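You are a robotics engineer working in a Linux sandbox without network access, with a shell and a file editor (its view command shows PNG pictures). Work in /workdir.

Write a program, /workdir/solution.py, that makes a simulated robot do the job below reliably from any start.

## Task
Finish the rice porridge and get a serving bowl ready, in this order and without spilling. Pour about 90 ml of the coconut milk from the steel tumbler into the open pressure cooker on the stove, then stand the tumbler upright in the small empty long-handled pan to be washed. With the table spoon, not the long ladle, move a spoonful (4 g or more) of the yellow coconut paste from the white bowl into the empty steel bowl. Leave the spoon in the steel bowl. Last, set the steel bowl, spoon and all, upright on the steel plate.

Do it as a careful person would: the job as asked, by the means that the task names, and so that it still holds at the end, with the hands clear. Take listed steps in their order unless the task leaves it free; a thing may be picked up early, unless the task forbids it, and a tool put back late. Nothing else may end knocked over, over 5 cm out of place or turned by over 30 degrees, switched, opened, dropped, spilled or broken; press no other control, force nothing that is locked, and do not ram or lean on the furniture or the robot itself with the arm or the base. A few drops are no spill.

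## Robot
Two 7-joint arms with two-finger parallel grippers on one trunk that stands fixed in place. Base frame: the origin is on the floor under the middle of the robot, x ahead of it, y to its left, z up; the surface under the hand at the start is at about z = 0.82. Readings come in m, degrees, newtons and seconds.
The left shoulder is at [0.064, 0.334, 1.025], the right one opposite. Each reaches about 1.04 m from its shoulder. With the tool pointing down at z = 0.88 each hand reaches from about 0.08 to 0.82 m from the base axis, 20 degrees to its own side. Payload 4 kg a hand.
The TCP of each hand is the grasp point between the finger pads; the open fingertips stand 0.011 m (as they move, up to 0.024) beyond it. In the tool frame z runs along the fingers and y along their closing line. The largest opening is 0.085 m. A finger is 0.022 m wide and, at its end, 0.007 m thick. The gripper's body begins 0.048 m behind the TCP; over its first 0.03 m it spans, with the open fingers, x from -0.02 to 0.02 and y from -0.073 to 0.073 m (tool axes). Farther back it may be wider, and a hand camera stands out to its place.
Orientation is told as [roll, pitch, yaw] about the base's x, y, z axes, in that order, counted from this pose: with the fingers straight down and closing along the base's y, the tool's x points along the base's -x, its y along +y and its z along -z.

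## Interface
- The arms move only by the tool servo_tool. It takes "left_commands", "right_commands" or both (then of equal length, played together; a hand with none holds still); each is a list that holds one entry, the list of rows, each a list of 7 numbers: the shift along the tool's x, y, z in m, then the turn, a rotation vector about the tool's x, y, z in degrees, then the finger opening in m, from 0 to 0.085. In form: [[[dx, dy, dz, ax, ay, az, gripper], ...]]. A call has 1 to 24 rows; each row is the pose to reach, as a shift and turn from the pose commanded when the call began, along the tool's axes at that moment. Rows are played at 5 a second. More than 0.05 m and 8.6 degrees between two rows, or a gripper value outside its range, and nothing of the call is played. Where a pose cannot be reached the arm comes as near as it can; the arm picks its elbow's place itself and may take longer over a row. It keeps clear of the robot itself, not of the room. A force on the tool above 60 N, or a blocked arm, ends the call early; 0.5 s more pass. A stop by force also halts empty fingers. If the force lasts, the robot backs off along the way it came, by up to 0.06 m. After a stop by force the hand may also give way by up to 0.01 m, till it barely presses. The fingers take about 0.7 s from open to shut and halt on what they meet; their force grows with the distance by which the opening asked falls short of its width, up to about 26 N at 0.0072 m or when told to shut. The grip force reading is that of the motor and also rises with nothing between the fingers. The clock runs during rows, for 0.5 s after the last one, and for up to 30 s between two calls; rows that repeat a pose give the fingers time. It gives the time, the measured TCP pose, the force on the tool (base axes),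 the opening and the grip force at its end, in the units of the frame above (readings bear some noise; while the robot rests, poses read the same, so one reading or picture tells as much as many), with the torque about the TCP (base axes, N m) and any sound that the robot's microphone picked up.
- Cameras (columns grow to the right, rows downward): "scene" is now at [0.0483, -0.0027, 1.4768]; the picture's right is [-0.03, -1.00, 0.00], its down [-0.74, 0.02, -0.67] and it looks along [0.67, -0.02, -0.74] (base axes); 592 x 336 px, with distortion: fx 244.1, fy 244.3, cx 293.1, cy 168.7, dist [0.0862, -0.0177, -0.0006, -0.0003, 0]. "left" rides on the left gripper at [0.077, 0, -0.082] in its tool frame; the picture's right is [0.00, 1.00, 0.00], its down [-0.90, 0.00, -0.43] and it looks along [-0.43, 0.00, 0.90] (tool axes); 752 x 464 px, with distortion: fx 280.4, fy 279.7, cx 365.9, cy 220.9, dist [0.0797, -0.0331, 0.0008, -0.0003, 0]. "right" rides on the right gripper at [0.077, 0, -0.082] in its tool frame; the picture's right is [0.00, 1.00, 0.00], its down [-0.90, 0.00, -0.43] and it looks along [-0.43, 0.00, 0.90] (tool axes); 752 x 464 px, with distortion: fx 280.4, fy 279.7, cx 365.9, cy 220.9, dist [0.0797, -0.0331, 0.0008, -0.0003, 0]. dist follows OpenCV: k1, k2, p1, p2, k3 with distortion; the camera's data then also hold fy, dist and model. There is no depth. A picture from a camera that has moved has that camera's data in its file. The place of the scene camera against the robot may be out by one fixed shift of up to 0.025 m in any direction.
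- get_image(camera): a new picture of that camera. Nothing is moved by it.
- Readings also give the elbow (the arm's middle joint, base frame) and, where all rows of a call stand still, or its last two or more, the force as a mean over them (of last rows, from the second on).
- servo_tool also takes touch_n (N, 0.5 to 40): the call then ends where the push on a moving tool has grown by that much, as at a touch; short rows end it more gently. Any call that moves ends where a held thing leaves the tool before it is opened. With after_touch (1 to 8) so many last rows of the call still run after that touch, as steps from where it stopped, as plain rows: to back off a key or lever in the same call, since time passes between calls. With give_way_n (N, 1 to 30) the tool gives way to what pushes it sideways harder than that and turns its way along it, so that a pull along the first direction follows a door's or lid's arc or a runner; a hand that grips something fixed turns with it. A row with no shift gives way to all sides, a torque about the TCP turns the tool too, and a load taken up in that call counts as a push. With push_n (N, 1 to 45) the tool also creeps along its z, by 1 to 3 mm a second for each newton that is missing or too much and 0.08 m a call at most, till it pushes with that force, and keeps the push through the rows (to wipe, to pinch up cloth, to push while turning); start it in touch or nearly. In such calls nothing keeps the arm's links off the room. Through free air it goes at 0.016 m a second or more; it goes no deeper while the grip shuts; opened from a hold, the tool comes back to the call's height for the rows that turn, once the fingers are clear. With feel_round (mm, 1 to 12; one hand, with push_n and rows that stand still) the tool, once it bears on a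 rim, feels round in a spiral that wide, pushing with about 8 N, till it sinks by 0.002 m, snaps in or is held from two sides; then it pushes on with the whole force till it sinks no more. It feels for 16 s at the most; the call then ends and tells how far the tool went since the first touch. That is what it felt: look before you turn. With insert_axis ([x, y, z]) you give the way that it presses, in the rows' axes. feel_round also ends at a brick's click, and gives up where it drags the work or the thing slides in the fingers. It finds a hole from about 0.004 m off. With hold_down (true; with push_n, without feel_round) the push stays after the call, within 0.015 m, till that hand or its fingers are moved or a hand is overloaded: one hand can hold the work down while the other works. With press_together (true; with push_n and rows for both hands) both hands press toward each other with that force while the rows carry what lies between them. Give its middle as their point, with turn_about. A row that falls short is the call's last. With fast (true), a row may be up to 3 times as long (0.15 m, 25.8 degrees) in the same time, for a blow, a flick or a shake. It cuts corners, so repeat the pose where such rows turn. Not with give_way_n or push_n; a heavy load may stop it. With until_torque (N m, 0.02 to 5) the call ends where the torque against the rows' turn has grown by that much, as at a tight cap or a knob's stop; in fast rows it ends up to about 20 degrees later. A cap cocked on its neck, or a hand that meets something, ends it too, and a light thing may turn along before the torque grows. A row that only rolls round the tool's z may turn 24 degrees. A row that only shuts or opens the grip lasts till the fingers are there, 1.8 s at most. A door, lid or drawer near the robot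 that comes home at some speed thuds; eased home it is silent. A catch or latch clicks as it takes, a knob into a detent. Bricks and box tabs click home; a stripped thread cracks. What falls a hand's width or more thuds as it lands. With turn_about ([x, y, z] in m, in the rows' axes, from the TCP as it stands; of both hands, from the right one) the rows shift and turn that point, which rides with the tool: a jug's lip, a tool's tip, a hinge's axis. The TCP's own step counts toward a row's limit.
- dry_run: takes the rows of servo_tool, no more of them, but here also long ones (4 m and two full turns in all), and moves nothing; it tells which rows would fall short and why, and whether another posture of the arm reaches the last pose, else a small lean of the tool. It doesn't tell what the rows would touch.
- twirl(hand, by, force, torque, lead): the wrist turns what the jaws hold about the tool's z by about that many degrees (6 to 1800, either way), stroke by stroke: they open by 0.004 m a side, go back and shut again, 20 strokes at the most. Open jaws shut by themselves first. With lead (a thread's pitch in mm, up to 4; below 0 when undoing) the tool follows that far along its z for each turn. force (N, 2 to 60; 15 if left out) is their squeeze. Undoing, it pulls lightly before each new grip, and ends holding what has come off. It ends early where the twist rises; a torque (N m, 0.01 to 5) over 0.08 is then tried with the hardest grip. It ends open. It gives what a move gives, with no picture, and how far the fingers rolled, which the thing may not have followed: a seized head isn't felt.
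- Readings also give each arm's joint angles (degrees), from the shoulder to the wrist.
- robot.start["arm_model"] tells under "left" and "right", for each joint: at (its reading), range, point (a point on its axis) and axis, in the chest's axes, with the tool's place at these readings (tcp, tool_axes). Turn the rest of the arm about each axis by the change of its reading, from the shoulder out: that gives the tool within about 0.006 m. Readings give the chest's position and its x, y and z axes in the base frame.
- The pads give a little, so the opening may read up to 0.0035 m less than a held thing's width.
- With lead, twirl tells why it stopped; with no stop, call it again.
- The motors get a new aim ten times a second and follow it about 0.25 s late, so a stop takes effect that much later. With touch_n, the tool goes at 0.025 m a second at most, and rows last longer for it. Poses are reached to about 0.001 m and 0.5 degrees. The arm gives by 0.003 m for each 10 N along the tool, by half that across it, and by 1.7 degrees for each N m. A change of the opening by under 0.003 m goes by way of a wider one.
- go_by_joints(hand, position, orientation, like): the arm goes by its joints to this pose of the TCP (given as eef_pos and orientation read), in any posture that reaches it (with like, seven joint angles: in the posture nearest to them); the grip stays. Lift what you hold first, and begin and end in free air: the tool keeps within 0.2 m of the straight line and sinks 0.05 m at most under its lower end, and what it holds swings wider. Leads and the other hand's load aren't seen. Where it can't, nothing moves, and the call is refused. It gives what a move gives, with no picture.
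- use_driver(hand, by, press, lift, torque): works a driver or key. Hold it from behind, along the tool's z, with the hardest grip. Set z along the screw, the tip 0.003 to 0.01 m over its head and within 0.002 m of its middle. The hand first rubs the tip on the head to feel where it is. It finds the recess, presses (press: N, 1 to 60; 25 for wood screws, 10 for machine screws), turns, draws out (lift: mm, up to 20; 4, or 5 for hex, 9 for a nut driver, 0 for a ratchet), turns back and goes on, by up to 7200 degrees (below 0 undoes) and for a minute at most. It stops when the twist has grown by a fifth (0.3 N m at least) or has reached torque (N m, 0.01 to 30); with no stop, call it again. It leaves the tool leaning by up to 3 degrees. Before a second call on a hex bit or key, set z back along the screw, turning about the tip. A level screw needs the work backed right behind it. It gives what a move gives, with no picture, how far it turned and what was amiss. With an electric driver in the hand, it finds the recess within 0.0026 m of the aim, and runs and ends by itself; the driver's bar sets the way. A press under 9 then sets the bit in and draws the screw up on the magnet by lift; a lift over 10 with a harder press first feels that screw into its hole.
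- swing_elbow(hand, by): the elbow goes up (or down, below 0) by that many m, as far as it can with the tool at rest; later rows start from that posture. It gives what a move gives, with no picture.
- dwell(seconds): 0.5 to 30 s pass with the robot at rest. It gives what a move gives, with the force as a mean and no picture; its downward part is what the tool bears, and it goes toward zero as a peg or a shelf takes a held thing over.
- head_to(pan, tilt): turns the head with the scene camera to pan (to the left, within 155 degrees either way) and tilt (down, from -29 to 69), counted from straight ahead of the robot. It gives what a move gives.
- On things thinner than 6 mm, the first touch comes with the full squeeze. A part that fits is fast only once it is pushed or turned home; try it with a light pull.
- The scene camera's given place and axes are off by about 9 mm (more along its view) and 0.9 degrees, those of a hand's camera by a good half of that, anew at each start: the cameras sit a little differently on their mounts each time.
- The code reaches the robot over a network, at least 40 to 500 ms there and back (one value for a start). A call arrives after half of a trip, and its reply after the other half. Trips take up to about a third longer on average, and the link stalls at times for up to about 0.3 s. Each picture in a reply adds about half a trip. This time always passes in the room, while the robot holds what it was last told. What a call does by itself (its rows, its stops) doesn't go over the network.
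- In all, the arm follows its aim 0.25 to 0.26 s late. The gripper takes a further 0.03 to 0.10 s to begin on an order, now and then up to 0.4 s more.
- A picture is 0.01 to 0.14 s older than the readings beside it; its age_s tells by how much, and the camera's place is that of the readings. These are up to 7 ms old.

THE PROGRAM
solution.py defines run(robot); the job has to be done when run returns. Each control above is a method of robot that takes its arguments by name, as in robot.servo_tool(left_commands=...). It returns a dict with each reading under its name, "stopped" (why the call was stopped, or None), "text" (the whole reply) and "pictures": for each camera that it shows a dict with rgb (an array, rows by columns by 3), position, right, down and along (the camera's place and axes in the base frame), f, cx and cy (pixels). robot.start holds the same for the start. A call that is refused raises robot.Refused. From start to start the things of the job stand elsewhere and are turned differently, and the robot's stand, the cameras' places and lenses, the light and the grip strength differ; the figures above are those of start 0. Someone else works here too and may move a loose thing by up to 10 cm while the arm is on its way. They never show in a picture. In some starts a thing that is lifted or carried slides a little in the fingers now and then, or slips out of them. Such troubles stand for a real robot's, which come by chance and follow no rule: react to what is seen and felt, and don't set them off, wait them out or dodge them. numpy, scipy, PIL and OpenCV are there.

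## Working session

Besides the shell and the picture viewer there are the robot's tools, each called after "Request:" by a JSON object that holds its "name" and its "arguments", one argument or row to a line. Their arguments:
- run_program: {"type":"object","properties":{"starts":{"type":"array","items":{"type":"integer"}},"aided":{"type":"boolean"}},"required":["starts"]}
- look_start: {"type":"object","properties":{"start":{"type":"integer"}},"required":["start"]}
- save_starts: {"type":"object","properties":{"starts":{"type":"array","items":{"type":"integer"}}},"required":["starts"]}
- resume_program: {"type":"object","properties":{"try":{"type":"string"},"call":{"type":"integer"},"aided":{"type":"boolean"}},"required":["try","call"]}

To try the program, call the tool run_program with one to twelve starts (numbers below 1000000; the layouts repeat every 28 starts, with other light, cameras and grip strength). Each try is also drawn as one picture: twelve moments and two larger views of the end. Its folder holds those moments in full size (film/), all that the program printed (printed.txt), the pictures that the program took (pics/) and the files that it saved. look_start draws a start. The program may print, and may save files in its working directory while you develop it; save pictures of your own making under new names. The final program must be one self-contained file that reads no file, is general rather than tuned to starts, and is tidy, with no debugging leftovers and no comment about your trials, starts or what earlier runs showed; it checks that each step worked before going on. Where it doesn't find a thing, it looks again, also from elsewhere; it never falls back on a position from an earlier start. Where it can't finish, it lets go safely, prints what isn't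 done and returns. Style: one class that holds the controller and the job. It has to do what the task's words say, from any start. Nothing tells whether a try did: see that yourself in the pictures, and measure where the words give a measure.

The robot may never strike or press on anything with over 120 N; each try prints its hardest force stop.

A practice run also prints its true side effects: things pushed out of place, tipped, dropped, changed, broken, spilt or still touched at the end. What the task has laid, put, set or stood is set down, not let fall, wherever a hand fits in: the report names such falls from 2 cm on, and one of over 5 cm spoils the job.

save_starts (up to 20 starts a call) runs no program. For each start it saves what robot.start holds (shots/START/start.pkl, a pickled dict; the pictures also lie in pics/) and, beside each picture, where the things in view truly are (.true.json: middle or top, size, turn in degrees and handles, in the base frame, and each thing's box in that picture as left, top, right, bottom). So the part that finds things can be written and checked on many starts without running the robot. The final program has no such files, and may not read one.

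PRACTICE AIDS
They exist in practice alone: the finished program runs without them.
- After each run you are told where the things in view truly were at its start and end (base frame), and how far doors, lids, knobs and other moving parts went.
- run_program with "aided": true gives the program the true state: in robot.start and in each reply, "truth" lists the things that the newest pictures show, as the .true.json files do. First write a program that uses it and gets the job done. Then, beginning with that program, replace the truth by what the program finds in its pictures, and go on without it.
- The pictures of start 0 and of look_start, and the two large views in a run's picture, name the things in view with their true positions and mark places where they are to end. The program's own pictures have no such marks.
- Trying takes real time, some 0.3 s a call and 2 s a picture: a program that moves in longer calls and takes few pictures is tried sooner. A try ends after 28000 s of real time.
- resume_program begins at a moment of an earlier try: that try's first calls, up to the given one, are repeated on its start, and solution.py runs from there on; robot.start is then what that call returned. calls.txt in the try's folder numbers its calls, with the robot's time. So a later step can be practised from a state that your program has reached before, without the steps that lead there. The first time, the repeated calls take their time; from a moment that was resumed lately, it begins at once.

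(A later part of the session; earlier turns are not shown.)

```bash
cd /workdir; sed -n 1,420p dev/sol.py
```

```text
"""Pours coconut milk into the cooker, then gets a serving bowl with coconut paste ready.

Lengths are in metres, angles in degrees. A pose is a 4 x 4 matrix. The pose of a thing has its
origin under the thing's middle, on the level that it stands on, and its z pointing up.
"""
import heapq
import itertools
from types import SimpleNamespace

import cv2
import numpy as np
from numpy.linalg import inv, norm
from scipy.optimize import brentq, least_squares
from scipy.spatial.transform import Rotation

X, Y, Z = np.eye(3)


# ---------------------------------------------------------------- geometry

def shift(offset):
    pose = np.tile(np.eye(4), np.shape(offset)[:-1] + (1, 1))
    pose[..., :3, 3] = offset
    return pose


def turn(axis, degrees=1.0):
    rotation = np.multiply(axis, degrees)
    pose = shift(0 * rotation)
    pose[..., :3, :3] = Rotation.from_rotvec(rotation, degrees=True).as_matrix()
    return pose


def aim(point, heading, pitch):
    """A tool pose with the camera on top and the fingers raised from straight down toward the heading."""
    return shift(point) @ turn(Z, heading) @ turn(Y, -pitch) @ turn(X, 180)


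def place(pose, points):
    offset = pose[:, None, :3, 3] if pose.ndim == 3 else pose[:3, 3]
    return points @ np.swapaxes(pose[..., :3, :3], -1, -2) + offset


def bearing(direction):
    return np.degrees(np.arctan2(direction[1], direction[0]))


def upright(pose, height):
    return shift([*pose[:2, 3], height]) @ turn(Z, bearing(pose[:3, 0]))


def between(a, b):
    """The shift and the rotation vector that lead from pose a to pose b, in the axes of a."""
    step = inv(a) @ b
    return step[..., :3, 3], Rotation.from_matrix(step[..., :3, :3]).as_rotvec(degrees=True)


def along(path, pace=1.0):
    """The length of a path in rows, and a function that gives the poses at any fractions of that length."""
    path = np.array(path)
    offsets, rotations = between(path[:-1], path[1:])
    lengths = np.maximum(norm(offsets, axis=1) / 0.045, norm(rotations, axis=1) / 8) + 1e-6
    marks = np.r_[0, np.cumsum(lengths)] / lengths.sum()

    def poses_at(fractions):
        steps = np.interp(fractions, marks, np.arange(len(path)))
        k = np.minimum(steps.astype(int), len(lengths) - 1)
        part = (steps - k)[:, None]
        return path[k] @ shift(offsets[k] * part) @ turn(rotations[k], part)

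    return lengths.sum() / pace, poses_at


def ways(start, goal):
    """Ways up, across and down to a goal: at several heights, drawn back or not, turning either way round."""
    lowest = min(start[2, 3], goal[2, 3])
    heights = {max(lowest, height) for height in (0, 0.98, 1.06, 1.14, 1.2)}
    for out, back, height, round_about in itertools.product((0, 0.12), (0, 0.12), heights, (0, 180)):
        ends = [shift(-pull * X) @ pose for pull, pose in ((out, start), (back, goal))]
        tops = [shift(max(0, height - pose[2, 3]) * Z) @ pose for pose in ends]
        offset, rotation = between(*tops)
        if not round_about or norm(rotation) > 120:
            middle = tops[0] @ shift(offset / 2) @ turn(rotation / 2)
            middle[:3, :3] = (turn(Z, round_about) @ middle)[:3, :3]
            yield [ends[0], tops[0], middle, tops[1], ends[1], goal]


def circle(radius, height=0.0, count=120):
    angle = np.linspace(0, 2 * np.pi, count + 1)
    return np.c_[radius * np.cos(angle), radius * np.sin(angle), 0 * angle + height]


def spaced(corners, count):
    """Evenly spaced points along a line through the corners."""
    corners = np.asarray(corners)
    marks = np.r_[0, np.cumsum(norm(np.diff(corners, axis=0), axis=1))]
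    return np.transpose([np.interp(np.linspace(0, marks[-1], count), marks, values) for values in corners.T])


def box(low, high):
    """Points that fill a box, at most 2 cm apart."""
    axes = [np.linspace(a, b, int(np.ceil((b - a) / 0.02)) + 1) for a, b in zip(low, high)]
    return np.array(list(itertools.product(*axes)))


def capsule_distance(points, start, end, radius, low, top):
    """Distance from a body that lies within a radius of a level line, between two heights."""
    line, flat = (end - start)[:2], points[..., :2] - start[:2]
    part = np.clip(flat @ line / (line @ line + 1e-9), 0, 1)
    aside = norm(flat - part[..., None] * line, axis=-1) - radius
    over = np.maximum(points[..., 2] - top, low - points[..., 2])
    return np.where((aside > 0) & (over > 0), np.hypot(aside, over), np.maximum(aside, over))


# ---------------------------------------------------------------- the robot's shape

SIDE = {"left": 1, "right": -1}
EASY_POSTURE = [-35, 30, 0, 50, 0, 90, 0]  # joint angles that leave every joint room both ways
HAND_BODY = np.vstack([box([-0.058, -0.03, -0.122], [-0.03, 0.03, -0.085]),
                       box([0.02, -0.025, -0.12], [0.1, 0.025, -0.08]),
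                       box([0.04, -0.045, -0.19], [0.09, 0.045, -0.15]),
                       *(circle(0.045, -back, 12) for back in np.arange(0.1, 0.34, 0.03))])


def finger_parts(width):
    """Pads, links, knuckles and palm as sets of points in the tool's frame."""
    half, tip = width / 2, 0.024 - 0.013 * (width / 0.085) ** 2
    pad = box([-0.011, half, tip - 0.038], [0.011, half + 0.01, tip])
    link = box([-0.014, half, tip - 0.062], [0.014, half + 0.02, tip - 0.038])
    knuckle = np.vstack([box([-0.02, half, tip - 0.06], [0.02, half + 0.03, tip - 0.055]),
                         box([-0.02, 0, -0.08], [0.02, 0.06, -0.075])])
    palm = box([-0.02, -0.04, -0.08], [0.02, 0.04, -0.048])
    return [part * [1, side, 1] for part in (pad, link, knuckle) for side in (1, -1)] + [palm]


def resting(hand):
    """A tool pose high up and out at the hand's own side."""
    return aim([0.53, 0.65 * SIDE[hand], 1.12], 35 * SIDE[hand], 10)


def follow(arm, angles, paths):
    """How the joints move along paths (in the chest's frame), if they move as little as they can.

    Returns the joint angles, the elbow's place and how far the tool falls short, for each path and each of its poses.
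    """
    tool = shift(arm["tcp"])
    tool[:3, :3] = np.transpose(arm["tool_axes"])
    limits, damping = np.transpose(arm["range"]), 2e-4
    angles, track = np.tile(angles, (len(paths), 1)), []
    for goals in paths.swapaxes(0, 1):
        pose, points, axes = np.eye(4), [], []
        for point, axis, change in zip(np.array(arm["point"]), np.array(arm["axis"]), (angles - arm["at"]).T):
            pose = pose @ shift(point) @ turn(np.outer(change, axis)) @ shift(-point)
            points.append(pose[:, :3, :3] @ point + pose[:, :3, 3])
            axes.append(pose[:, :3, :3] @ axis)
        pose, points, axes = pose @ tool, np.stack(points, axis=1), np.stack(axes, axis=1)
        effect = np.dstack([np.cross(axes, pose[:, None, :3, 3] - points), 0.3 * axes])
        rotation = Rotation.from_matrix(goals[:, :3, :3] @ pose[:, :3, :3].swapaxes(1, 2)).as_rotvec()
        missing = np.c_[(goals - pose)[:, :3, 3], 0.3 * rotation][..., None]
        for _ in range(3):  # joints that come to their end drop out
            push = np.linalg.solve(effect.swapaxes(1, 2) @ effect + damping * np.eye(6), missing)
            wanted = angles + np.degrees(effect @ push)[..., 0]
            effect = effect * (wanted == wanted.clip(*limits))[..., None]
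        angles = wanted.clip(*limits)
        track.append((angles, points[:, 3], damping * norm(push[..., 0], axis=1)))
    return [np.stack(part, axis=1) for part in zip(*track)]


# ---------------------------------------------------------------- the things' shapes

RIMS = {  # radius of the rim and its height
    "white bowl": (0.066, 0.058), "steel bowl": (0.066, 0.051), "pan": (0.069, 0.070),
    "plate": (0.104, 0.018), "tumbler": (0.0358, 0.091), "cooker": (0.09, 0.251)}
HANDLES = {  # one edge of the handle, which lies along the thing's x
    "pan": spaced([[0.09, 0.011, 0.07], [0.19, 0.016, 0.09], [0.213, 0.01, 0.094]], 30),
    "cooker": spaced([[0.12, 0.019, 0.235], [0.27, 0.018, 0.235]], 30)}
SPOON_EDGE = np.array([
    [-94, 0, 2], [-92, 4, 2], [-86, 6, 2], [-70, 6, 2.5], [-50, 5, 5], [-20, 4, 11], [0, 3.3, 13.5],
    [25, 3, 17], [34, 5, 14.5], [38, 11.5, 13.5], [45, 16.8, 13], [53, 19.6, 13], [62, 20.3, 12.5],
    [72, 18.7, 12.5], [81, 15.2, 12], [88, 10.8, 12], [93, 5.5, 12], [95, 0, 12]]) / 1000
SPOON = spaced(np.r_[SPOON_EDGE * [1, -1, 1], SPOON_EDGE[-2::-1]], 200)
SPOON_HANDLE = spaced(SPOON_EDGE[2:6], 24)
SPOON_BOWL = SPOON[SPOON[:, 0] > 0.034]
SPOON_STEM = np.roll(SPOON[:-1], 100, axis=0)[np.roll(SPOON[:-1, 0], 100) <= 0.034]
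OUTLINES = {**{name: circle(*rim) for name, rim in RIMS.items()}, "spoon": SPOON}
IN_HAND = {  # the outline from close by, how far the thing may slide and turn in the fingers, and the least rating
    "tumbler": (np.vstack([circle(0.036, 0.091), circle(0.0336, 0.091)]), [0.012, 0.003, 0.015, 0, 0, 0], 0.23),
    "spoon": (SPOON, [0.015, 0.002, 0, 0, 15, 0], 0.15),
    "steel bowl": (OUTLINES["steel bowl"], [0.012, 0.003, 0.012, 12, 12, 0], 0.2)}
BODIES = {  # convex parts of the things that are carried
    "tumbler": [np.vstack([circle(0.027 + 0.1 * height, height, 16) for height in (0, 0.03, 0.06, 0.092)])],
    "steel bowl": [np.vstack([circle(0.04, 0, 16), circle(0.057, 0.02, 24), circle(0.066, 0.051, 24)])],
    "spoon": [SPOON_STEM[::6], np.vstack([SPOON_BOWL[::4], [0.063, 0, 0]])]}
TUMBLER_DEPTH = 0.089


def inner_radius(depth):
    """Of the tumbler, at a depth under its rim."""
    return 0.0337 - 0.083 * depth


def millilitres(depth=0.0, tilt=0.0):
    """What the tumbler holds up to a depth under its rim or, when it is tilted, up to its lip."""
    depths, thickness = np.linspace(depth, TUMBLER_DEPTH, 300, retstep=True)
    radius = inner_radius(depths)
    dry = np.clip((inner_radius(0) - depths / np.tan(np.radians(tilt))) / radius, -1, 1) if tilt else -1
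    return 1e6 * thickness * np.sum(radius**2 * (np.arccos(dry) - dry * np.sqrt(1 - dry**2)))


def tilt_holding(volume):
    """The tilt at which so many millilitres stand level with the tumbler's lip."""
    return brentq(lambda tilt: millilitres(tilt=tilt) - np.clip(volume, 15, 240), 1, 89)


def spoon_at(ahead, height, slope):
    """The spoon with its tip so far ahead of a bowl's middle and so high over its foot, sloping tip down."""
    return shift([ahead, 0, height]) @ turn(Y, slope) @ shift([-0.094, 0, -0.013])


# ---------------------------------------------------------------- pictures

def pixels(view, points):
    local = place(inv(view.pose), points)
    return local[..., :2] / np.maximum(local[..., 2:], 1e-3) * np.diag(view.lens)[:2] + view.lens[:2, 2]


def on_level(view, spots, height):
    """Where the lines of sight through these pixels meet a level plane."""
    rays = np.c_[spots, np.ones(len(spots))] @ (view.pose[:3, :3] @ inv(view.lens)).T
    return view.pose[:3, 3] + rays * ((height - view.pose[2, 3]) / rays[:, 2:])


def make_view(picture, mount):
    """The picture without its distortion. Its mask `free` is 1 where it shows the room."""
    lens = np.array([[picture["f"], 0, picture["cx"]], [0, picture["fy"], picture["cy"]], [0, 0, 1]])
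    height, width = picture["rgb"].shape[:2]
    table = cv2.initUndistortRectifyMap(lens, np.array(picture["dist"], float), None, lens, (width, height), cv2.CV_32FC1)
    rgb = cv2.remap(picture["rgb"].astype(np.float32), *table, cv2.INTER_CUBIC, borderMode=cv2.BORDER_REPLICATE).clip(0, 255)
    given = shift(picture["position"])
    given[:3, :3] = Rotation.from_matrix(np.transpose([picture[axis] for axis in ("right", "down", "along")])).as_matrix()
    yellow = (rgb[..., :2].min(axis=2) - rgb[..., 2]) / (rgb.max(axis=2) + 20)
    free = cv2.erode(cv2.remap(np.ones((height, width), np.uint8), *table, cv2.INTER_NEAREST), np.ones((5, 5)))
    return SimpleNamespace(shade=np.log(rgb + 20), yellow=yellow, free=free, lens=lens, given=given, pose=given @ mount)


def without(view, parts):
    """The view with these convex bodies masked out."""
    hidden = np.zeros_like(view.free)
    for part in parts:
        cv2.fillConvexPoly(hidden, cv2.convexHull(pixels(view, part).astype(np.int32)), 1)
    return SimpleNamespace(**{**vars(view), "free": view.free & (1 - cv2.dilate(hidden, np.ones((15, 15))))})


def from_above(view, image, corner, cell, size):
    """The image laid on the level plane through the corner: columns go along x, rows along y."""
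    plane = np.r_[np.c_[X * cell, Y * cell, corner], [Z]]
    warp = view.lens @ (inv(view.pose) @ plane)[:3]
    laid = cv2.warpPerspective(image, warp, size, flags=cv2.INTER_LINEAR | cv2.WARP_INVERSE_MAP)
    ahead = warp[2, 0] * np.arange(size[0]) + (warp[2, 1] * np.arange(size[1]) + warp[2, 2])[:, None] > 0
    return laid * ahead


def grain_matches(views, counter):
    """For each two views, the pixels at which both show the same patches of the counter."""
    corner, cell, size, half, reach = np.array([0.2, -0.85, counter]), 0.0015, (430, 1130), 16, 16
    wide = half + reach
    maps = []
    for view in views:
        shade = from_above(view, view.shade.mean(axis=2), corner, cell, size)
        grain = np.tanh((cv2.GaussianBlur(shade, (0, 0), 1) - cv2.GaussianBlur(shade, (0, 0), 5)) / 0.08)
        maps.append((view, grain, cv2.erode(from_above(view, view.free, corner, cell, size), np.ones((2 * half + 1,) * 2))))
    pairs = []
    for (a, grain_a, free_a), (b, grain_b, free_b) in itertools.combinations(maps, 2):
        found = []
        for col, row in itertools.product(*(range(wide, length - wide, 24) for length in size)):
            if free_a[row, col] and free_b[row, col]:
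                fit = cv2.matchTemplate(grain_b[row - wide:row + wide + 1, col - wide:col + wide + 1],
                                        grain_a[row - half:row + half + 1, col - half:col + half + 1], cv2.TM_CCOEFF_NORMED)
                _, best, _, (x, y) = cv2.minMaxLoc(fit[1:-1, 1:-1])
                before, after = np.array([fit[y + 1, x], fit[y, x + 1]]), np.array([fit[y + 1, x + 2], fit[y + 2, x + 1]])
                bend = 2 * best - before - after
                if best > max(0.6, *before, *after) and bend.min() > 0.02:
                    off = np.array([x, y]) + 1 - reach + (after - before) / (2 * bend)
                    found.append([[col, row, 0], [col + off[0], row + off[1], 0]])
        if len(found) > 3:
            points = corner + np.array(found) * cell
            pairs.append((a, b, pixels(a, points[:, 0]), pixels(b, points[:, 1])))
    return pairs


def edge_map(views, corner, cell, size):
    """Summed over the views: the edges on a level plane, by their doubled angle, and how often it is seen."""
    total = np.zeros((size[1], size[0], 3), np.float32)
    for view in views:
        fine = from_above(view, view.shade.mean(axis=2), corner - (X + Y) * cell / 3, cell / 3, (3 * size[0], 3 * size[1]))
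        dy, dx = np.gradient(cv2.GaussianBlur(cv2.resize(fine, size, interpolation=cv2.INTER_AREA), (0, 0), 0.7))
        free = from_above(view, view.free, corner, cell, size)
        weight = free / (dx**2 + dy**2 + 0.06**2)
        total += np.dstack([(dx**2 - dy**2) * weight, 2 * dx * dy * weight, free])
    return total


def match_map(edges, outline, cell):
    """For each cell of an edge map, how much of the outline is found around it, from 0 to 1."""
    half = int(abs(outline[:, :2]).max() / cell) + 3
    angle = np.radians(2 * bearing(np.diff(outline, axis=0).T))
    col, row = np.round((outline[1:] + outline[:-1])[:, :2].T / 2 / cell).astype(int) + half
    kernel = np.zeros((2 * half + 1, 2 * half + 1, 3), np.float32)
    np.add.at(kernel, (row, col), np.c_[-np.cos(angle), -np.sin(angle), 0 * angle + 1] / len(angle))
    kernel = cv2.GaussianBlur(kernel, (0, 0), 0.7)
    a, b, seen = (cv2.filter2D(edges[..., k], -1, kernel[..., k], borderType=cv2.BORDER_CONSTANT) for k in range(3))
    return np.maximum(a + b, 0) / np.maximum(seen + 0.1, 0.5 + 0.15 * edges[..., 2].max())


def rate(views, outlines, gap=1.0):
    """For each outline, how much more the colour changes across it than along it."""
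    edge = seen = 0
    for view in views:
        spots = pixels(view, outlines).astype(np.float32)
        step = np.diff(spots, axis=1)
        middle, forward = spots[:, :-1] + step / 2, gap * step / (norm(step, axis=2, keepdims=True) + 1e-6)
        shade = cv2.GaussianBlur(view.shade, (0, 0), 0.6 * gap)
        changes = []
        for offset in (forward[..., ::-1] * np.float32([1, -1]), forward):
            sides = [cv2.remap(shade, middle + side, None, cv2.INTER_LINEAR) for side in (offset, -offset)]
            change = np.maximum.reduce(cv2.split(cv2.absdiff(*sides)))
            changes.append(change / (change + 0.2))
        free = cv2.remap(view.free, middle, None, cv2.INTER_NEAREST)
        edge += np.mean(free * (changes[0] - changes[1]), axis=1)
        seen += free.mean(axis=1)
    return edge / (seen + 0.1)


def rate_thrice(views, outlines, gap=1.0):
    """For each outline, the rating that at least three of the views give it."""
    return np.sort([rate([view], outlines, gap) for view in views], axis=0)[-3]


def rate_handle(views, poses, edge, gap=1.5):
    """The contrast of a handle at each pose. Both its edge and the mirror image of that have to show."""
    return np.minimum(*(rate(views, place(poses, edge * [1, side, 1]), gap) for side in (1, -1)))


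def settle(views, outline, pose, spans, pivot=(0, 0, 0)):
    """The pose that fits the outline best, and its rating. Spans limit the shift and the turn about the pivot."""
    count = min(41, int(2400 ** (1 / np.count_nonzero(spans))) // 2 * 2 + 1)
    grid = np.array(list(itertools.product(*[np.linspace(-1, 1, count) if span else [0] for span in spans])))
    middle = np.zeros(6)
    for part, gap in ((1, 3), (0.4, 1.5), (0.15, 1)):
        tried = middle + part * grid
        poses = pose @ shift(pivot + (tried * spans)[:, :3]) @ turn((tried * spans)[:, 3:]) @ inv(shift(pivot))
        ratings = rate(views, place(poses, outline), gap)
        best = np.argmax(ratings - 0.02 * norm(tried, axis=1))
        middle = tried[best]
    return poses[best], ratings[best]


def yellow_share(views, rim):
    """How much of the opening within a rim looks yellow."""
    yellow = seen = 0
    for view in views:
        if rim[:, 2].max() < view.pose[2, 3] and (place(inv(view.pose), rim)[:, 2] > 0.02).all():
            inside = cv2.fillConvexPoly(np.zeros_like(view.free), pixels(view, rim).astype(np.int32), 1) & view.free
            yellow, seen = yellow + np.sum(inside & (view.yellow > 0.3)), seen + inside.sum()
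    return yellow / (seen + 1)


# ---------------------------------------------------------------- the job

MILK_ML, PASTE_G = 90, 4
LIP_LAG = 2.8  # the milk stands a little over the lip before it runs, which takes this much more tilt
HAND = {"tumbler": "right", "spoon": "left", "steel bowl": "left"}
OPENING = {"tumbler": 0.085, "spoon": 0.024, "steel bowl": 0.03}
WIDTH = {"tumbler": (0.055, 0.073), "spoon": (0.004, 0.016), "steel bowl": (0.0015, 0.009)}
HEADINGS = range(0, 360, 10)
SCAN = [(0.46, 0.3, 1.18, 0, 24), (0.5, 0.16, 1.18, 65, 28),  # x, y, z, heading and pitch of the left hand
        (0.57, 0.17, 1.26, -20, 52), (0.44, 0.34, 1.15, -70, 35)]


class Cook:
    """Moves the arms, keeps track of where the things are, and does the job."""

    def __init__(self, robot):
        self.robot = robot
        self.readings = dict(robot.start)
        self.opening = {hand: 0.085 for hand in SIDE}
        self.mount = {hand: np.eye(4) for hand in SIDE}  # corrects the given pose of the hand's camera
        self.scan_shift = {hand: itertools.cycle((0, 0.08, 0.04)) for hand in SIDE}
        self.counter = 0.82
        self.places = {}  # poses of the things, as last seen or left
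        self.first_places = []  # where the things stood before the job began
        self.held = {}  # poses in the tool's frame: the gripped thing, then what rides in it
        self.first_grip = None  # how the gripped thing sat in the fingers when it was picked up
        self.fallen = set()  # what got away from the fingers, and may lie anyhow
        self.milk = self.milk_to_keep = None  # millilitres in the tumbler
        self.spoon_laid = False

    # ---- moving

    def call(self, control, **arguments):
        reply = getattr(self.robot, control)(**arguments)
        self.readings.update(reply)
        return reply

    def tool(self, hand):
        pose = shift(self.readings[hand + "_eef_pos"])
        pose[:3, :3] = Rotation.from_euler("xyz", self.readings[hand + "_orientation"], degrees=True).as_matrix()
        return pose @ turn(Y, 180)

    def load(self, hand):
        """The name of the thing that this hand grips, if any."""
        return next((name for name in self.held if HAND[name] == hand), None)

    def carrying(self, hand, poses):
        """The tool poses that put the gripped thing at these poses. An empty hand stands for itself."""
        return np.array(poses) @ inv(self.held.get(self.load(hand), np.eye(4)))

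    def rows(self, hand, poses):
        steps = np.hstack(between(self.tool(hand), poses)).tolist()
        return {hand + "_commands": [[[*step, self.opening[hand]] for step in steps]]}
```

```bash
cd /workdir; sed -n 420,760p dev/sol.py
```

```text
        return {hand + "_commands": [[[*step, self.opening[hand]] for step in steps]]}

    def fingers(self, hand, opening):
        self.opening[hand] = opening
        self.call("servo_tool", **{hand + "_commands": [[[0, 0, 0, 0, 0, 0, opening]]]})

    def move(self, hand, *goals, pace=None, **touch):
        """Goes through the goals, easing in and out. Tells whether a touch (touch_n) ended the move."""
        length, poses_at = along([self.tool(hand), *goals], pace or (0.55 if self.load(hand) else 1))
        calls = int(np.ceil(length / 22))
        count = np.arange(np.ceil(length / calls) + 2) + 1
        ease = np.cumsum(np.minimum(np.minimum(count, count[::-1]), 3))
        for done in range(calls):
            poses = poses_at((done + ease / ease[-1]) / calls)
            stopped = self.call("servo_tool", **self.rows(hand, poses), **touch)["stopped"]
            self.check_grip(hand)
            if stopped and touch and "as much as was asked" in self.readings["text"]:
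                return True
            off, skew = map(norm, between(self.tool(hand), poses[-1]))
            if stopped or off > 0.012 or skew > 4:
                raise RuntimeError(f"the {hand} hand did not get there: {stopped or 'out of reach'}")
        return False

    def check_grip(self, hand):
        name = self.load(hand)
        if name and self.readings[hand + "_gripper_width"] < (0.04 if name == "tumbler" else 0.0012):
            self.places.update({thing: upright(self.tool(hand) @ grip, self.counter) for thing, grip in self.held.items()})
            self.fallen.add(name)
            self.held = {}
            raise RuntimeError(f"the {name} has slipped out of the fingers")

    def fits(self, hand, name):
        return WIDTH[name][0] < self.readings[hand + "_gripper_width"] < WIDTH[name][1]

    def unwind(self, hand):
        """Takes an empty hand from high over the counter to the side, into a posture with room to move."""
        pose = resting(hand)
        angles = Rotation.from_matrix((pose @ turn(Y, 180))[:3, :3]).as_euler("xyz", degrees=True)
        self.call("go_by_joints", hand=hand, position=pose[:3, 3].tolist(), orientation=angles.tolist(), like=EASY_POSTURE)

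    # ---- planning

    def obstacles(self, ignore):
        for name, pose in self.places.items():
            middle, foot = pose[:3, 3], pose[2, 3]
            if name in self.held or name == ignore:
                continue
            if name == "spoon":
                tail, tip = place(pose, SPOON_EDGE[[0, -1]])
                yield tail, tip, 0.012, 0, max(tail[2], tip[2]) + 0.005
            elif name == "cooker":
                yield middle, middle, 0.105, 0, foot + 0.255
                yield middle, place(pose, 0.26 * X), 0.022, foot + 0.2, foot + 0.255
                yield middle - Y, middle + Y, 0.195, 0, foot + 0.11  # the stove, with its knobs
            else:
                yield middle, middle, RIMS[name][0], 0, foot + RIMS[name][1] + 0.002
        if "pan" in self.places:
            yield *place(self.places["pan"], np.outer([0.07, 0.2], X)), 0.017, 0, self.counter + 0.1

    def parts(self, hand):
        """Fingers and load as convex sets of points in the tool's frame."""
        load = [place(grip, part) for name, grip in self.held.items() if HAND[name] == hand for part in BODIES[name]]
        return finger_parts(self.readings[hand + "_gripper_width"]), load

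    def nearness(self, hand, path, ignore):
        """Grows as hand and load come near other things along a path: about 1 at 1 cm, and 3 where they touch."""
        length, poses_at = along(path, 0.7)
        points = place(poses_at(np.linspace(0, 1, int(length) + 2)), np.vstack([HAND_BODY, *itertools.chain(*self.parts(hand))]))
        clearance = np.min([capsule_distance(points, *obstacle).min(axis=1) for obstacle in self.obstacles(ignore)], axis=0)
        tight = np.maximum(0, (0.035 - clearance) / 0.03) ** 4
        return tight.sum() / 10 + tight.max()

    def strain(self, hand, paths):
        """For each path: grows with its length, near the arm's limits and with the elbow low, upright or inward.

        It is infinite where the wrist would flip or the elbow come down to the things.
        """
        arm, chest = self.robot.start["arm_model"][hand], self.readings["chest position"]
        lengths, poses = zip(*((length, poses_at(np.linspace(0, 1, 50))) for length, poses_at in map(along, paths)))
        angles, elbow, short = follow(arm, self.readings[hand + "_joint angles"], inv(shift(chest)) @ np.array(poses))
        low, high = np.transpose(arm["range"])
        room, bend = np.minimum(angles - low, high - angles), angles[..., 5] * np.sign(angles[:, :1, 5])
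        tight = np.dstack([(28 - room) / 22, (0.2 - elbow[..., 2]) / 0.15, (30 - bend) / 15])
        tightest = tight.max(axis=1).clip(0)
        awkward = np.clip([(28 - angles[:, -1, 1]) / 40, (0.35 - SIDE[hand] * elbow[:, -1, 1]) / 0.4,
                           *(abs(angles[:, -1, ::2].T) - 90) / 100], 0, 1)
        strains = 0.015 * np.array(lengths) + np.sum(tightest**4, axis=1) + np.sum(awkward**2, axis=0) + (short.max(axis=1) / 0.004) ** 2
        return np.where((tightest > np.maximum(1.6, tight[:, 0] + 0.1)).any(axis=1), np.inf, strains)

    def reaches(self, hand, path):
        poses = along(path)[1](np.linspace(0, 1, 25)[1:])
        return not self.robot.dry_run(**self.rows(hand, poses)).get(f"{hand} hand would fall short")

    def travel(self, hand, paths, ignore=None, ranked=False):
        """Goes to the start of the path that is best reached and followed, and returns its number.

        Of ranked paths, the earlier ones are preferred.
        """
        start = self.tool(hand)
        near = [self.nearness(hand, [path[0], *path], ignore) + 0.3 * ranked * k for k, path in enumerate(paths)]
        options = [(k, [start, *way]) for k, path in enumerate(paths) if near[k] < 3 for way in ways(start, path[0])]
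        strains = self.strain(hand, [[*way, *paths[k]] for k, way in options]) if options else []
        queue = sorted((strain + near[k], False, k, number) for number, (strain, (k, _)) in enumerate(zip(strains, options)))
        refused = []
        while queue and queue[0][0] < np.inf and len(refused) < 50:
            cost, weighed, k, number = heapq.heappop(queue)
            way = options[number][1]
            if not weighed:
                tight = self.nearness(hand, way, None)
                heapq.heappush(queue, (cost + 2 * tight + tight**3, True, k, number))
            elif refused.count(k) < 3:
                if self.reaches(hand, [*way, *paths[k]]):
                    self.move(hand, *way[1:])
                    return k
                refused.append(k)
        raise RuntimeError(f"there is no free way for the {hand} hand")

    def set_out(self, hand, name, plans, ranked=False):
        """Goes to the start of one of the plans, which are paths in a thing's frame, and returns that plan."""
        paths = [self.carrying(hand, self.places[name] @ plan) for plan in plans]
        return np.array(plans[self.travel(hand, paths, None if name == "cooker" else name, ranked)])

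    def approach(self, hand, name, plans, looks=1):
        """Follows a plan through its first poses, looking at each whether the thing is still in its place.

        Returns the tool poses of the whole plan, fitted to what was last seen.
        """
        unmoved = False  # whether a wider look has found it in the place where a close one did not
        for _ in range(3):
            plan = self.set_out(hand, name, plans, ranked=name == "spoon")
            for k in range(looks):
                if k:
                    self.move(hand, self.carrying(hand, self.places[name] @ plan[k]))
                if not self.spot(name, [self.look(hand)], 0.015) and not unmoved:
                    break
            else:
                return self.carrying(hand, self.places[name] @ plan)
            self.move(hand, shift(0.05 * Z) @ self.tool(hand))
            before = self.places[name]
            self.look_for(hand, name)
            unmoved = norm((self.places[name] - before)[:2, 3]) < 0.006
        raise RuntimeError(f"the {name} is not where it was seen")

    # ---- seeing

    def photo(self, hand):
        self.call("dwell", seconds=0.6)
        return make_view(self.call("get_image", camera=hand)["pictures"][hand], self.mount[hand])

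    def look(self, hand):
        """A view of the room. The same picture shows how the gripped thing now sits in the fingers."""
        view = self.photo(hand)
        if self.load(hand):
            self.measure_grip(hand, view)
        return without(view, [place(self.tool(hand), part) for part in itertools.chain(*self.parts(hand))])

    def measure_grip(self, hand, view):
        """Follows how the gripped thing slides in the fingers.

        If it sits badly, or is not seen near where it last sat, it is put back for a new grasp.
        """
        self.check_grip(hand)
        name, tool = self.load(hand), self.tool(hand)
        outline, spans, least = IN_HAND[name]
        if name == "steel bowl":  # much of its rim lies behind the fingers
            view = without(view, [place(tool, part) for part in self.parts(hand)[0]])
        for _ in range(4):
            pose, rating = settle([view], outline, tool @ self.held[name], spans, place(inv(self.held[name]), 0.012 * Z))
            if rating < least:
                break
            if name == "tumbler":
                pose = self.measure_milk(view, pose)
            slide = inv(tool) @ pose @ inv(self.held[name])
            self.held = {thing: slide @ grip for thing, grip in self.held.items()}
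            if norm(slide[:3, 3]) < 0.006:
                break
        offset, rotation = map(norm, between(inv(self.first_grip), inv(self.held[name])))
        if rating < least or not self.fits(hand, name) or name == "tumbler" and (offset > 0.016 or rotation > 14):
            self.put_back(hand)
            raise RuntimeError(f"the {name} has slid too far in the fingers")

    def measure_milk(self, view, pose):
        """Reads the milk's level by the size of its dark disc. Returns the tumbler's pose, leaning as the disc shows."""
        rim, eye = place(pose, RIMS["tumbler"][1] * Z), view.pose[:3, 3]
        start = shift(place(pose, 0.036 * Z)) @ turn(Z, bearing(pose[:3, 0]))
        disc, rating = settle([view], circle(0.03), start, [0.016, 0.004, 0.04, 0, 0, 0])
        self.milk = None
        if rating < 0.2:
            return pose
        sight = disc[:3, 3] - eye
        scale = brentq(lambda scale: 0.03 * scale - inner_radius(norm(eye + scale * sight - rim)), 0.5, 1.5)
        axis = pose[:3, :3].T @ (rim - eye - scale * sight)
        self.milk = millilitres(norm(axis))
        top = shift(RIMS["tumbler"][1] * Z)
        return pose @ top @ turn(Y, bearing(axis[[2, 0]])) @ inv(top)

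    def spot(self, name, views, reach=None, least=0.36):
        """Finds a thing within reach of where it last was, or else anywhere. Notes its place and tells if it did."""
        if reach:
            middle, reach = self.places[name][:3, 3], np.array([reach, reach])
        else:
            middle, reach = np.array([0.9 if name == "cooker" else 0.5, 0, self.counter]), np.array([0.28, 0.72])
        outline, cell = OUTLINES[name], 0.0025 if name == "spoon" else 0.002
        margin = int(abs(outline[:, :2]).max() / cell) + 3
        half = np.ceil(reach / cell).astype(int)
        size = tuple((2 * (half + margin) + 1).tolist())
        edges = edge_map(views, middle + [*-(half + margin) * cell, outline[:, 2].mean()], cell, size)
        yaws = np.arange(0, 360, 5) if name == "spoon" else [0]
        parts = [(SPOON_BOWL, 0.7), (SPOON_STEM, 0.3)] if name == "spoon" else [(spaced(outline, 400), 1)]
        scores = np.array([np.prod([match_map(edges, place(turn(Z, yaw), part), cell) ** weight for part, weight in parts], axis=0)
                           for yaw in yaws])[:, margin:-margin, margin:-margin]
        for _ in range(4):
            k, row, col = np.unravel_index(scores.argmax(), scores.shape)
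            pose = shift(middle + [*([col, row] - half) * cell, 0]) @ turn(Z, yaws[k])
            self.seen = (name, scores.max(), pose)
            if scores.max() < least:
                break
            if self.could_be(name, pose, views):
                spans = [0.004, 0.004, 0, 0, 0, 5 * (name == "spoon")]
                pose = settle(views, outline, pose, spans)[0]
                self.places[name] = pose if name == "spoon" else pose @ turn(Z, self.facing(name, pose, views))
                return True
            scores[:, max(0, row - 10):row + 11, max(0, col - 10):col + 11] = 0
        return False

    def spot_leaning_spoon(self, bowl, views, least=0.25):
        """Finds the spoon by its handle, where that leans over a bowl's rim. Notes its place and tells if it did."""
        radius, height = RIMS[bowl]
        on_rim = self.places[bowl] @ turn(np.outer(np.arange(0, 360, 2.5), Z)) @ shift([-radius, 0, height])
        leans = [turn(Z, skew) @ turn(Y, slope) @ shift([0.012, 0, -0.0105]) for skew in range(-36, 37, 3) for slope in (12, 19, 26, 33)]
        poses = (on_rim[:, None] @ np.array(leans)).reshape(-1, 4, 4)
        fits = [settle(views, SPOON, pose, [0.022, 0.003, 0.004, 0, 5, 3], (-0.012, 0, 0.012))
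                for pose in poses[np.argsort(-rate_handle(views, poses, SPOON_HANDLE, 2.5))[:3]]]
        pose = max(fits, key=lambda fit: fit[1])[0]
        rating = rate_handle(views, pose[None], SPOON_HANDLE)[0]
        self.seen = ("laid", rating, pose)
        if rating > least:
            self.places["spoon"] = pose
        return rating > least

    def spot_tipped_bowl(self, views):
        """Finds the steel bowl by its rim, where it rests aslant on the counter. Notes its place and tells if it did."""
        radius, height = RIMS["steel bowl"]
        steps = np.arange(-0.2, 0.2, 0.008)
        middles = self.places["steel bowl"][:3, 3] + list(itertools.product(steps, steps, [0]))
        for other in ("white bowl", "pan"):
            middles = middles[norm(middles - self.places[other][:3, 3], axis=1) > 0.04]
        rough = []
        for heading, tilt in itertools.product(range(0, 360, 12), range(6, 91, 12)):
            lean = turn(Z, heading) @ turn(Y, tilt) @ shift(-height * Z)
            lean[2, 3] -= place(lean, BODIES["steel bowl"][0])[:, 2].min()
            ratings = rate_thrice(views, middles[:, None] + place(lean, circle(radius, height, 20)), 4)
            rough.append((ratings.max(), shift(middles[ratings.argmax()]) @ lean))
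        poses = np.array([settle(views, OUTLINES["steel bowl"], pose, [0.006, 0.006, 0.005, 7, 7, 0], height * Z)[0]
                          for _, pose in heapq.nlargest(8, rough, key=lambda fit: fit[0])])
        ratings = rate_thrice(views, place(poses, OUTLINES["steel bowl"]))
        self.seen = ("tipped", ratings.max(), poses[ratings.argmax()])
        if ratings.max() > 0.22:
            self.places["steel bowl"] = poses[ratings.argmax()]
        return ratings.max() > 0.22

    def found(self, name, views, reach=None):
        """Like spot, but minds that things may lean, and that steel standing on steel has faint edges."""
        if name == "spoon":
            return (self.spot(name, views, reach, least=0.45)
                    or any(self.spot_leaning_spoon(bowl, views) for bowl in ("white bowl", "steel bowl")))
        if name == "steel bowl" and name in self.fallen:
            return self.spot(name, views, reach, least=0.6) or len(views) > 2 and self.spot_tipped_bowl(views)
        stacked = self.places[name][2, 3] > self.counter + 0.001
        if not (self.spot(name, views, reach) or stacked and self.spot(name, views, 0.015, least=0.2)):
            return False
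        if name == "steel bowl" and self.spoon_laid:
            self.spot_leaning_spoon(name, views)
        return True

    def could_be(self, name, pose, views):
        """The bowls and the pan have much the same rim. Only the white bowl is full of yellow."""
        alike = ("white bowl", "steel bowl", "pan")
        if name not in alike:
            return True
        taken = any(norm((self.places[other] - pose)[:2, 3]) < 0.04 for other in alike if other != name and other in self.places)
        return not taken and (yellow_share(views, place(pose, OUTLINES[name])) > 0.25) == (name == "white bowl")

    def facing(self, name, pose, views):
        """The bearing of a round thing: that of its handle if several views show one, or else as it was."""
        if name not in HANDLES or len(views) == 1:
            return bearing(self.places.get(name, pose)[:3, 0])
        yaws = np.arange(90, 270) if name == "cooker" else np.arange(360)  # the cooker's matters only on the near side
        return yaws[rate_handle(views, pose @ turn(np.outer(yaws, Z)), HANDLES[name]).argmax()]

    def scan(self, hand):
        """Views of the whole counter, from other places than the last time. The hand starts and ends parked."""
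        views, side, outward = [], SIDE[hand], next(self.scan_shift[hand])
        for x, y, z, heading, pitch in SCAN:
            self.move(hand, aim([x, (y + outward) * side, z], heading * side, pitch))
            views.append(self.look(hand))
        self.unwind(hand)
        return views

    def look_for(self, hand, name):
        """Looks for a thing from two sides, then from farther off, then everywhere. Returns the views that show it."""
        if name in self.fallen or self.leans(name):
            self.places[name] = upright(self.places[name], self.counter)
        load = self.load(hand)
        level = self.carrying(hand, np.eye(4)) if load else aim([0, 0, 0], 0, 30)
        eye = level @ inv(self.tool(hand)) @ self.photo(hand).pose
        aside = 0.65 if load == "tumbler" else 0.3  # the tumbler hides the middle of the picture
        sights = [eye[:3, :3] @ [side * aside, -0.3, 1] for side in (-1, 1)]
        views = []
        for height, reach in ((0.3, 0.13), (0.4, 0.25)):
            stands = [shift(sight * height / sight[2] - eye[:3, 3]) @ (np.eye(4) if load else level) for sight in sights]
            plan = self.set_out(hand, name, [turn(Z, heading) @ stands for heading in HEADINGS])
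            views.append(self.look(hand))
            self.move(hand, self.carrying(hand, self.places[name] @ plan[1]))
            views.append(self.look(hand))
            if self.found(name, views, reach):
                return views
        if not load:
            self.park(hand)
            views += self.scan(hand)
            if self.found(name, views):
                return views
        raise RuntimeError(f"the {name} is not to be seen")

    def calibrate(self, views):
        """Fits the cameras' mounts and the counter's height, so that all views agree on the counter's grain."""
        def gaps(fix):
            for hand, part in zip(SIDE, (fix[:6], fix[6:12])):
                self.mount[hand] = shift(0.005 * part[:3]) @ turn(part[3:], 0.5)
                for view in views[hand]:
                    view.pose = view.given @ self.mount[hand]
            self.counter = 0.82 + 0.003 * fix[12]
            return np.concatenate([(on_level(a, spots_a, self.counter) - on_level(b, spots_b, self.counter))[:, :2].ravel()
                                   for a, b, spots_a, spots_b in pairs] + [0.0003 * fix])

        fix = np.zeros(13)
        for scales in ((0.003, 0.001), (0.0005,)):
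            pairs = grain_matches(views["left"] + views["right"], self.counter)
            for scale in scales:
                fix = least_squares(gaps, fix, loss="cauchy", f_scale=scale).x
            agreeing = np.sum(abs(gaps(fix)) < 0.0007)
```

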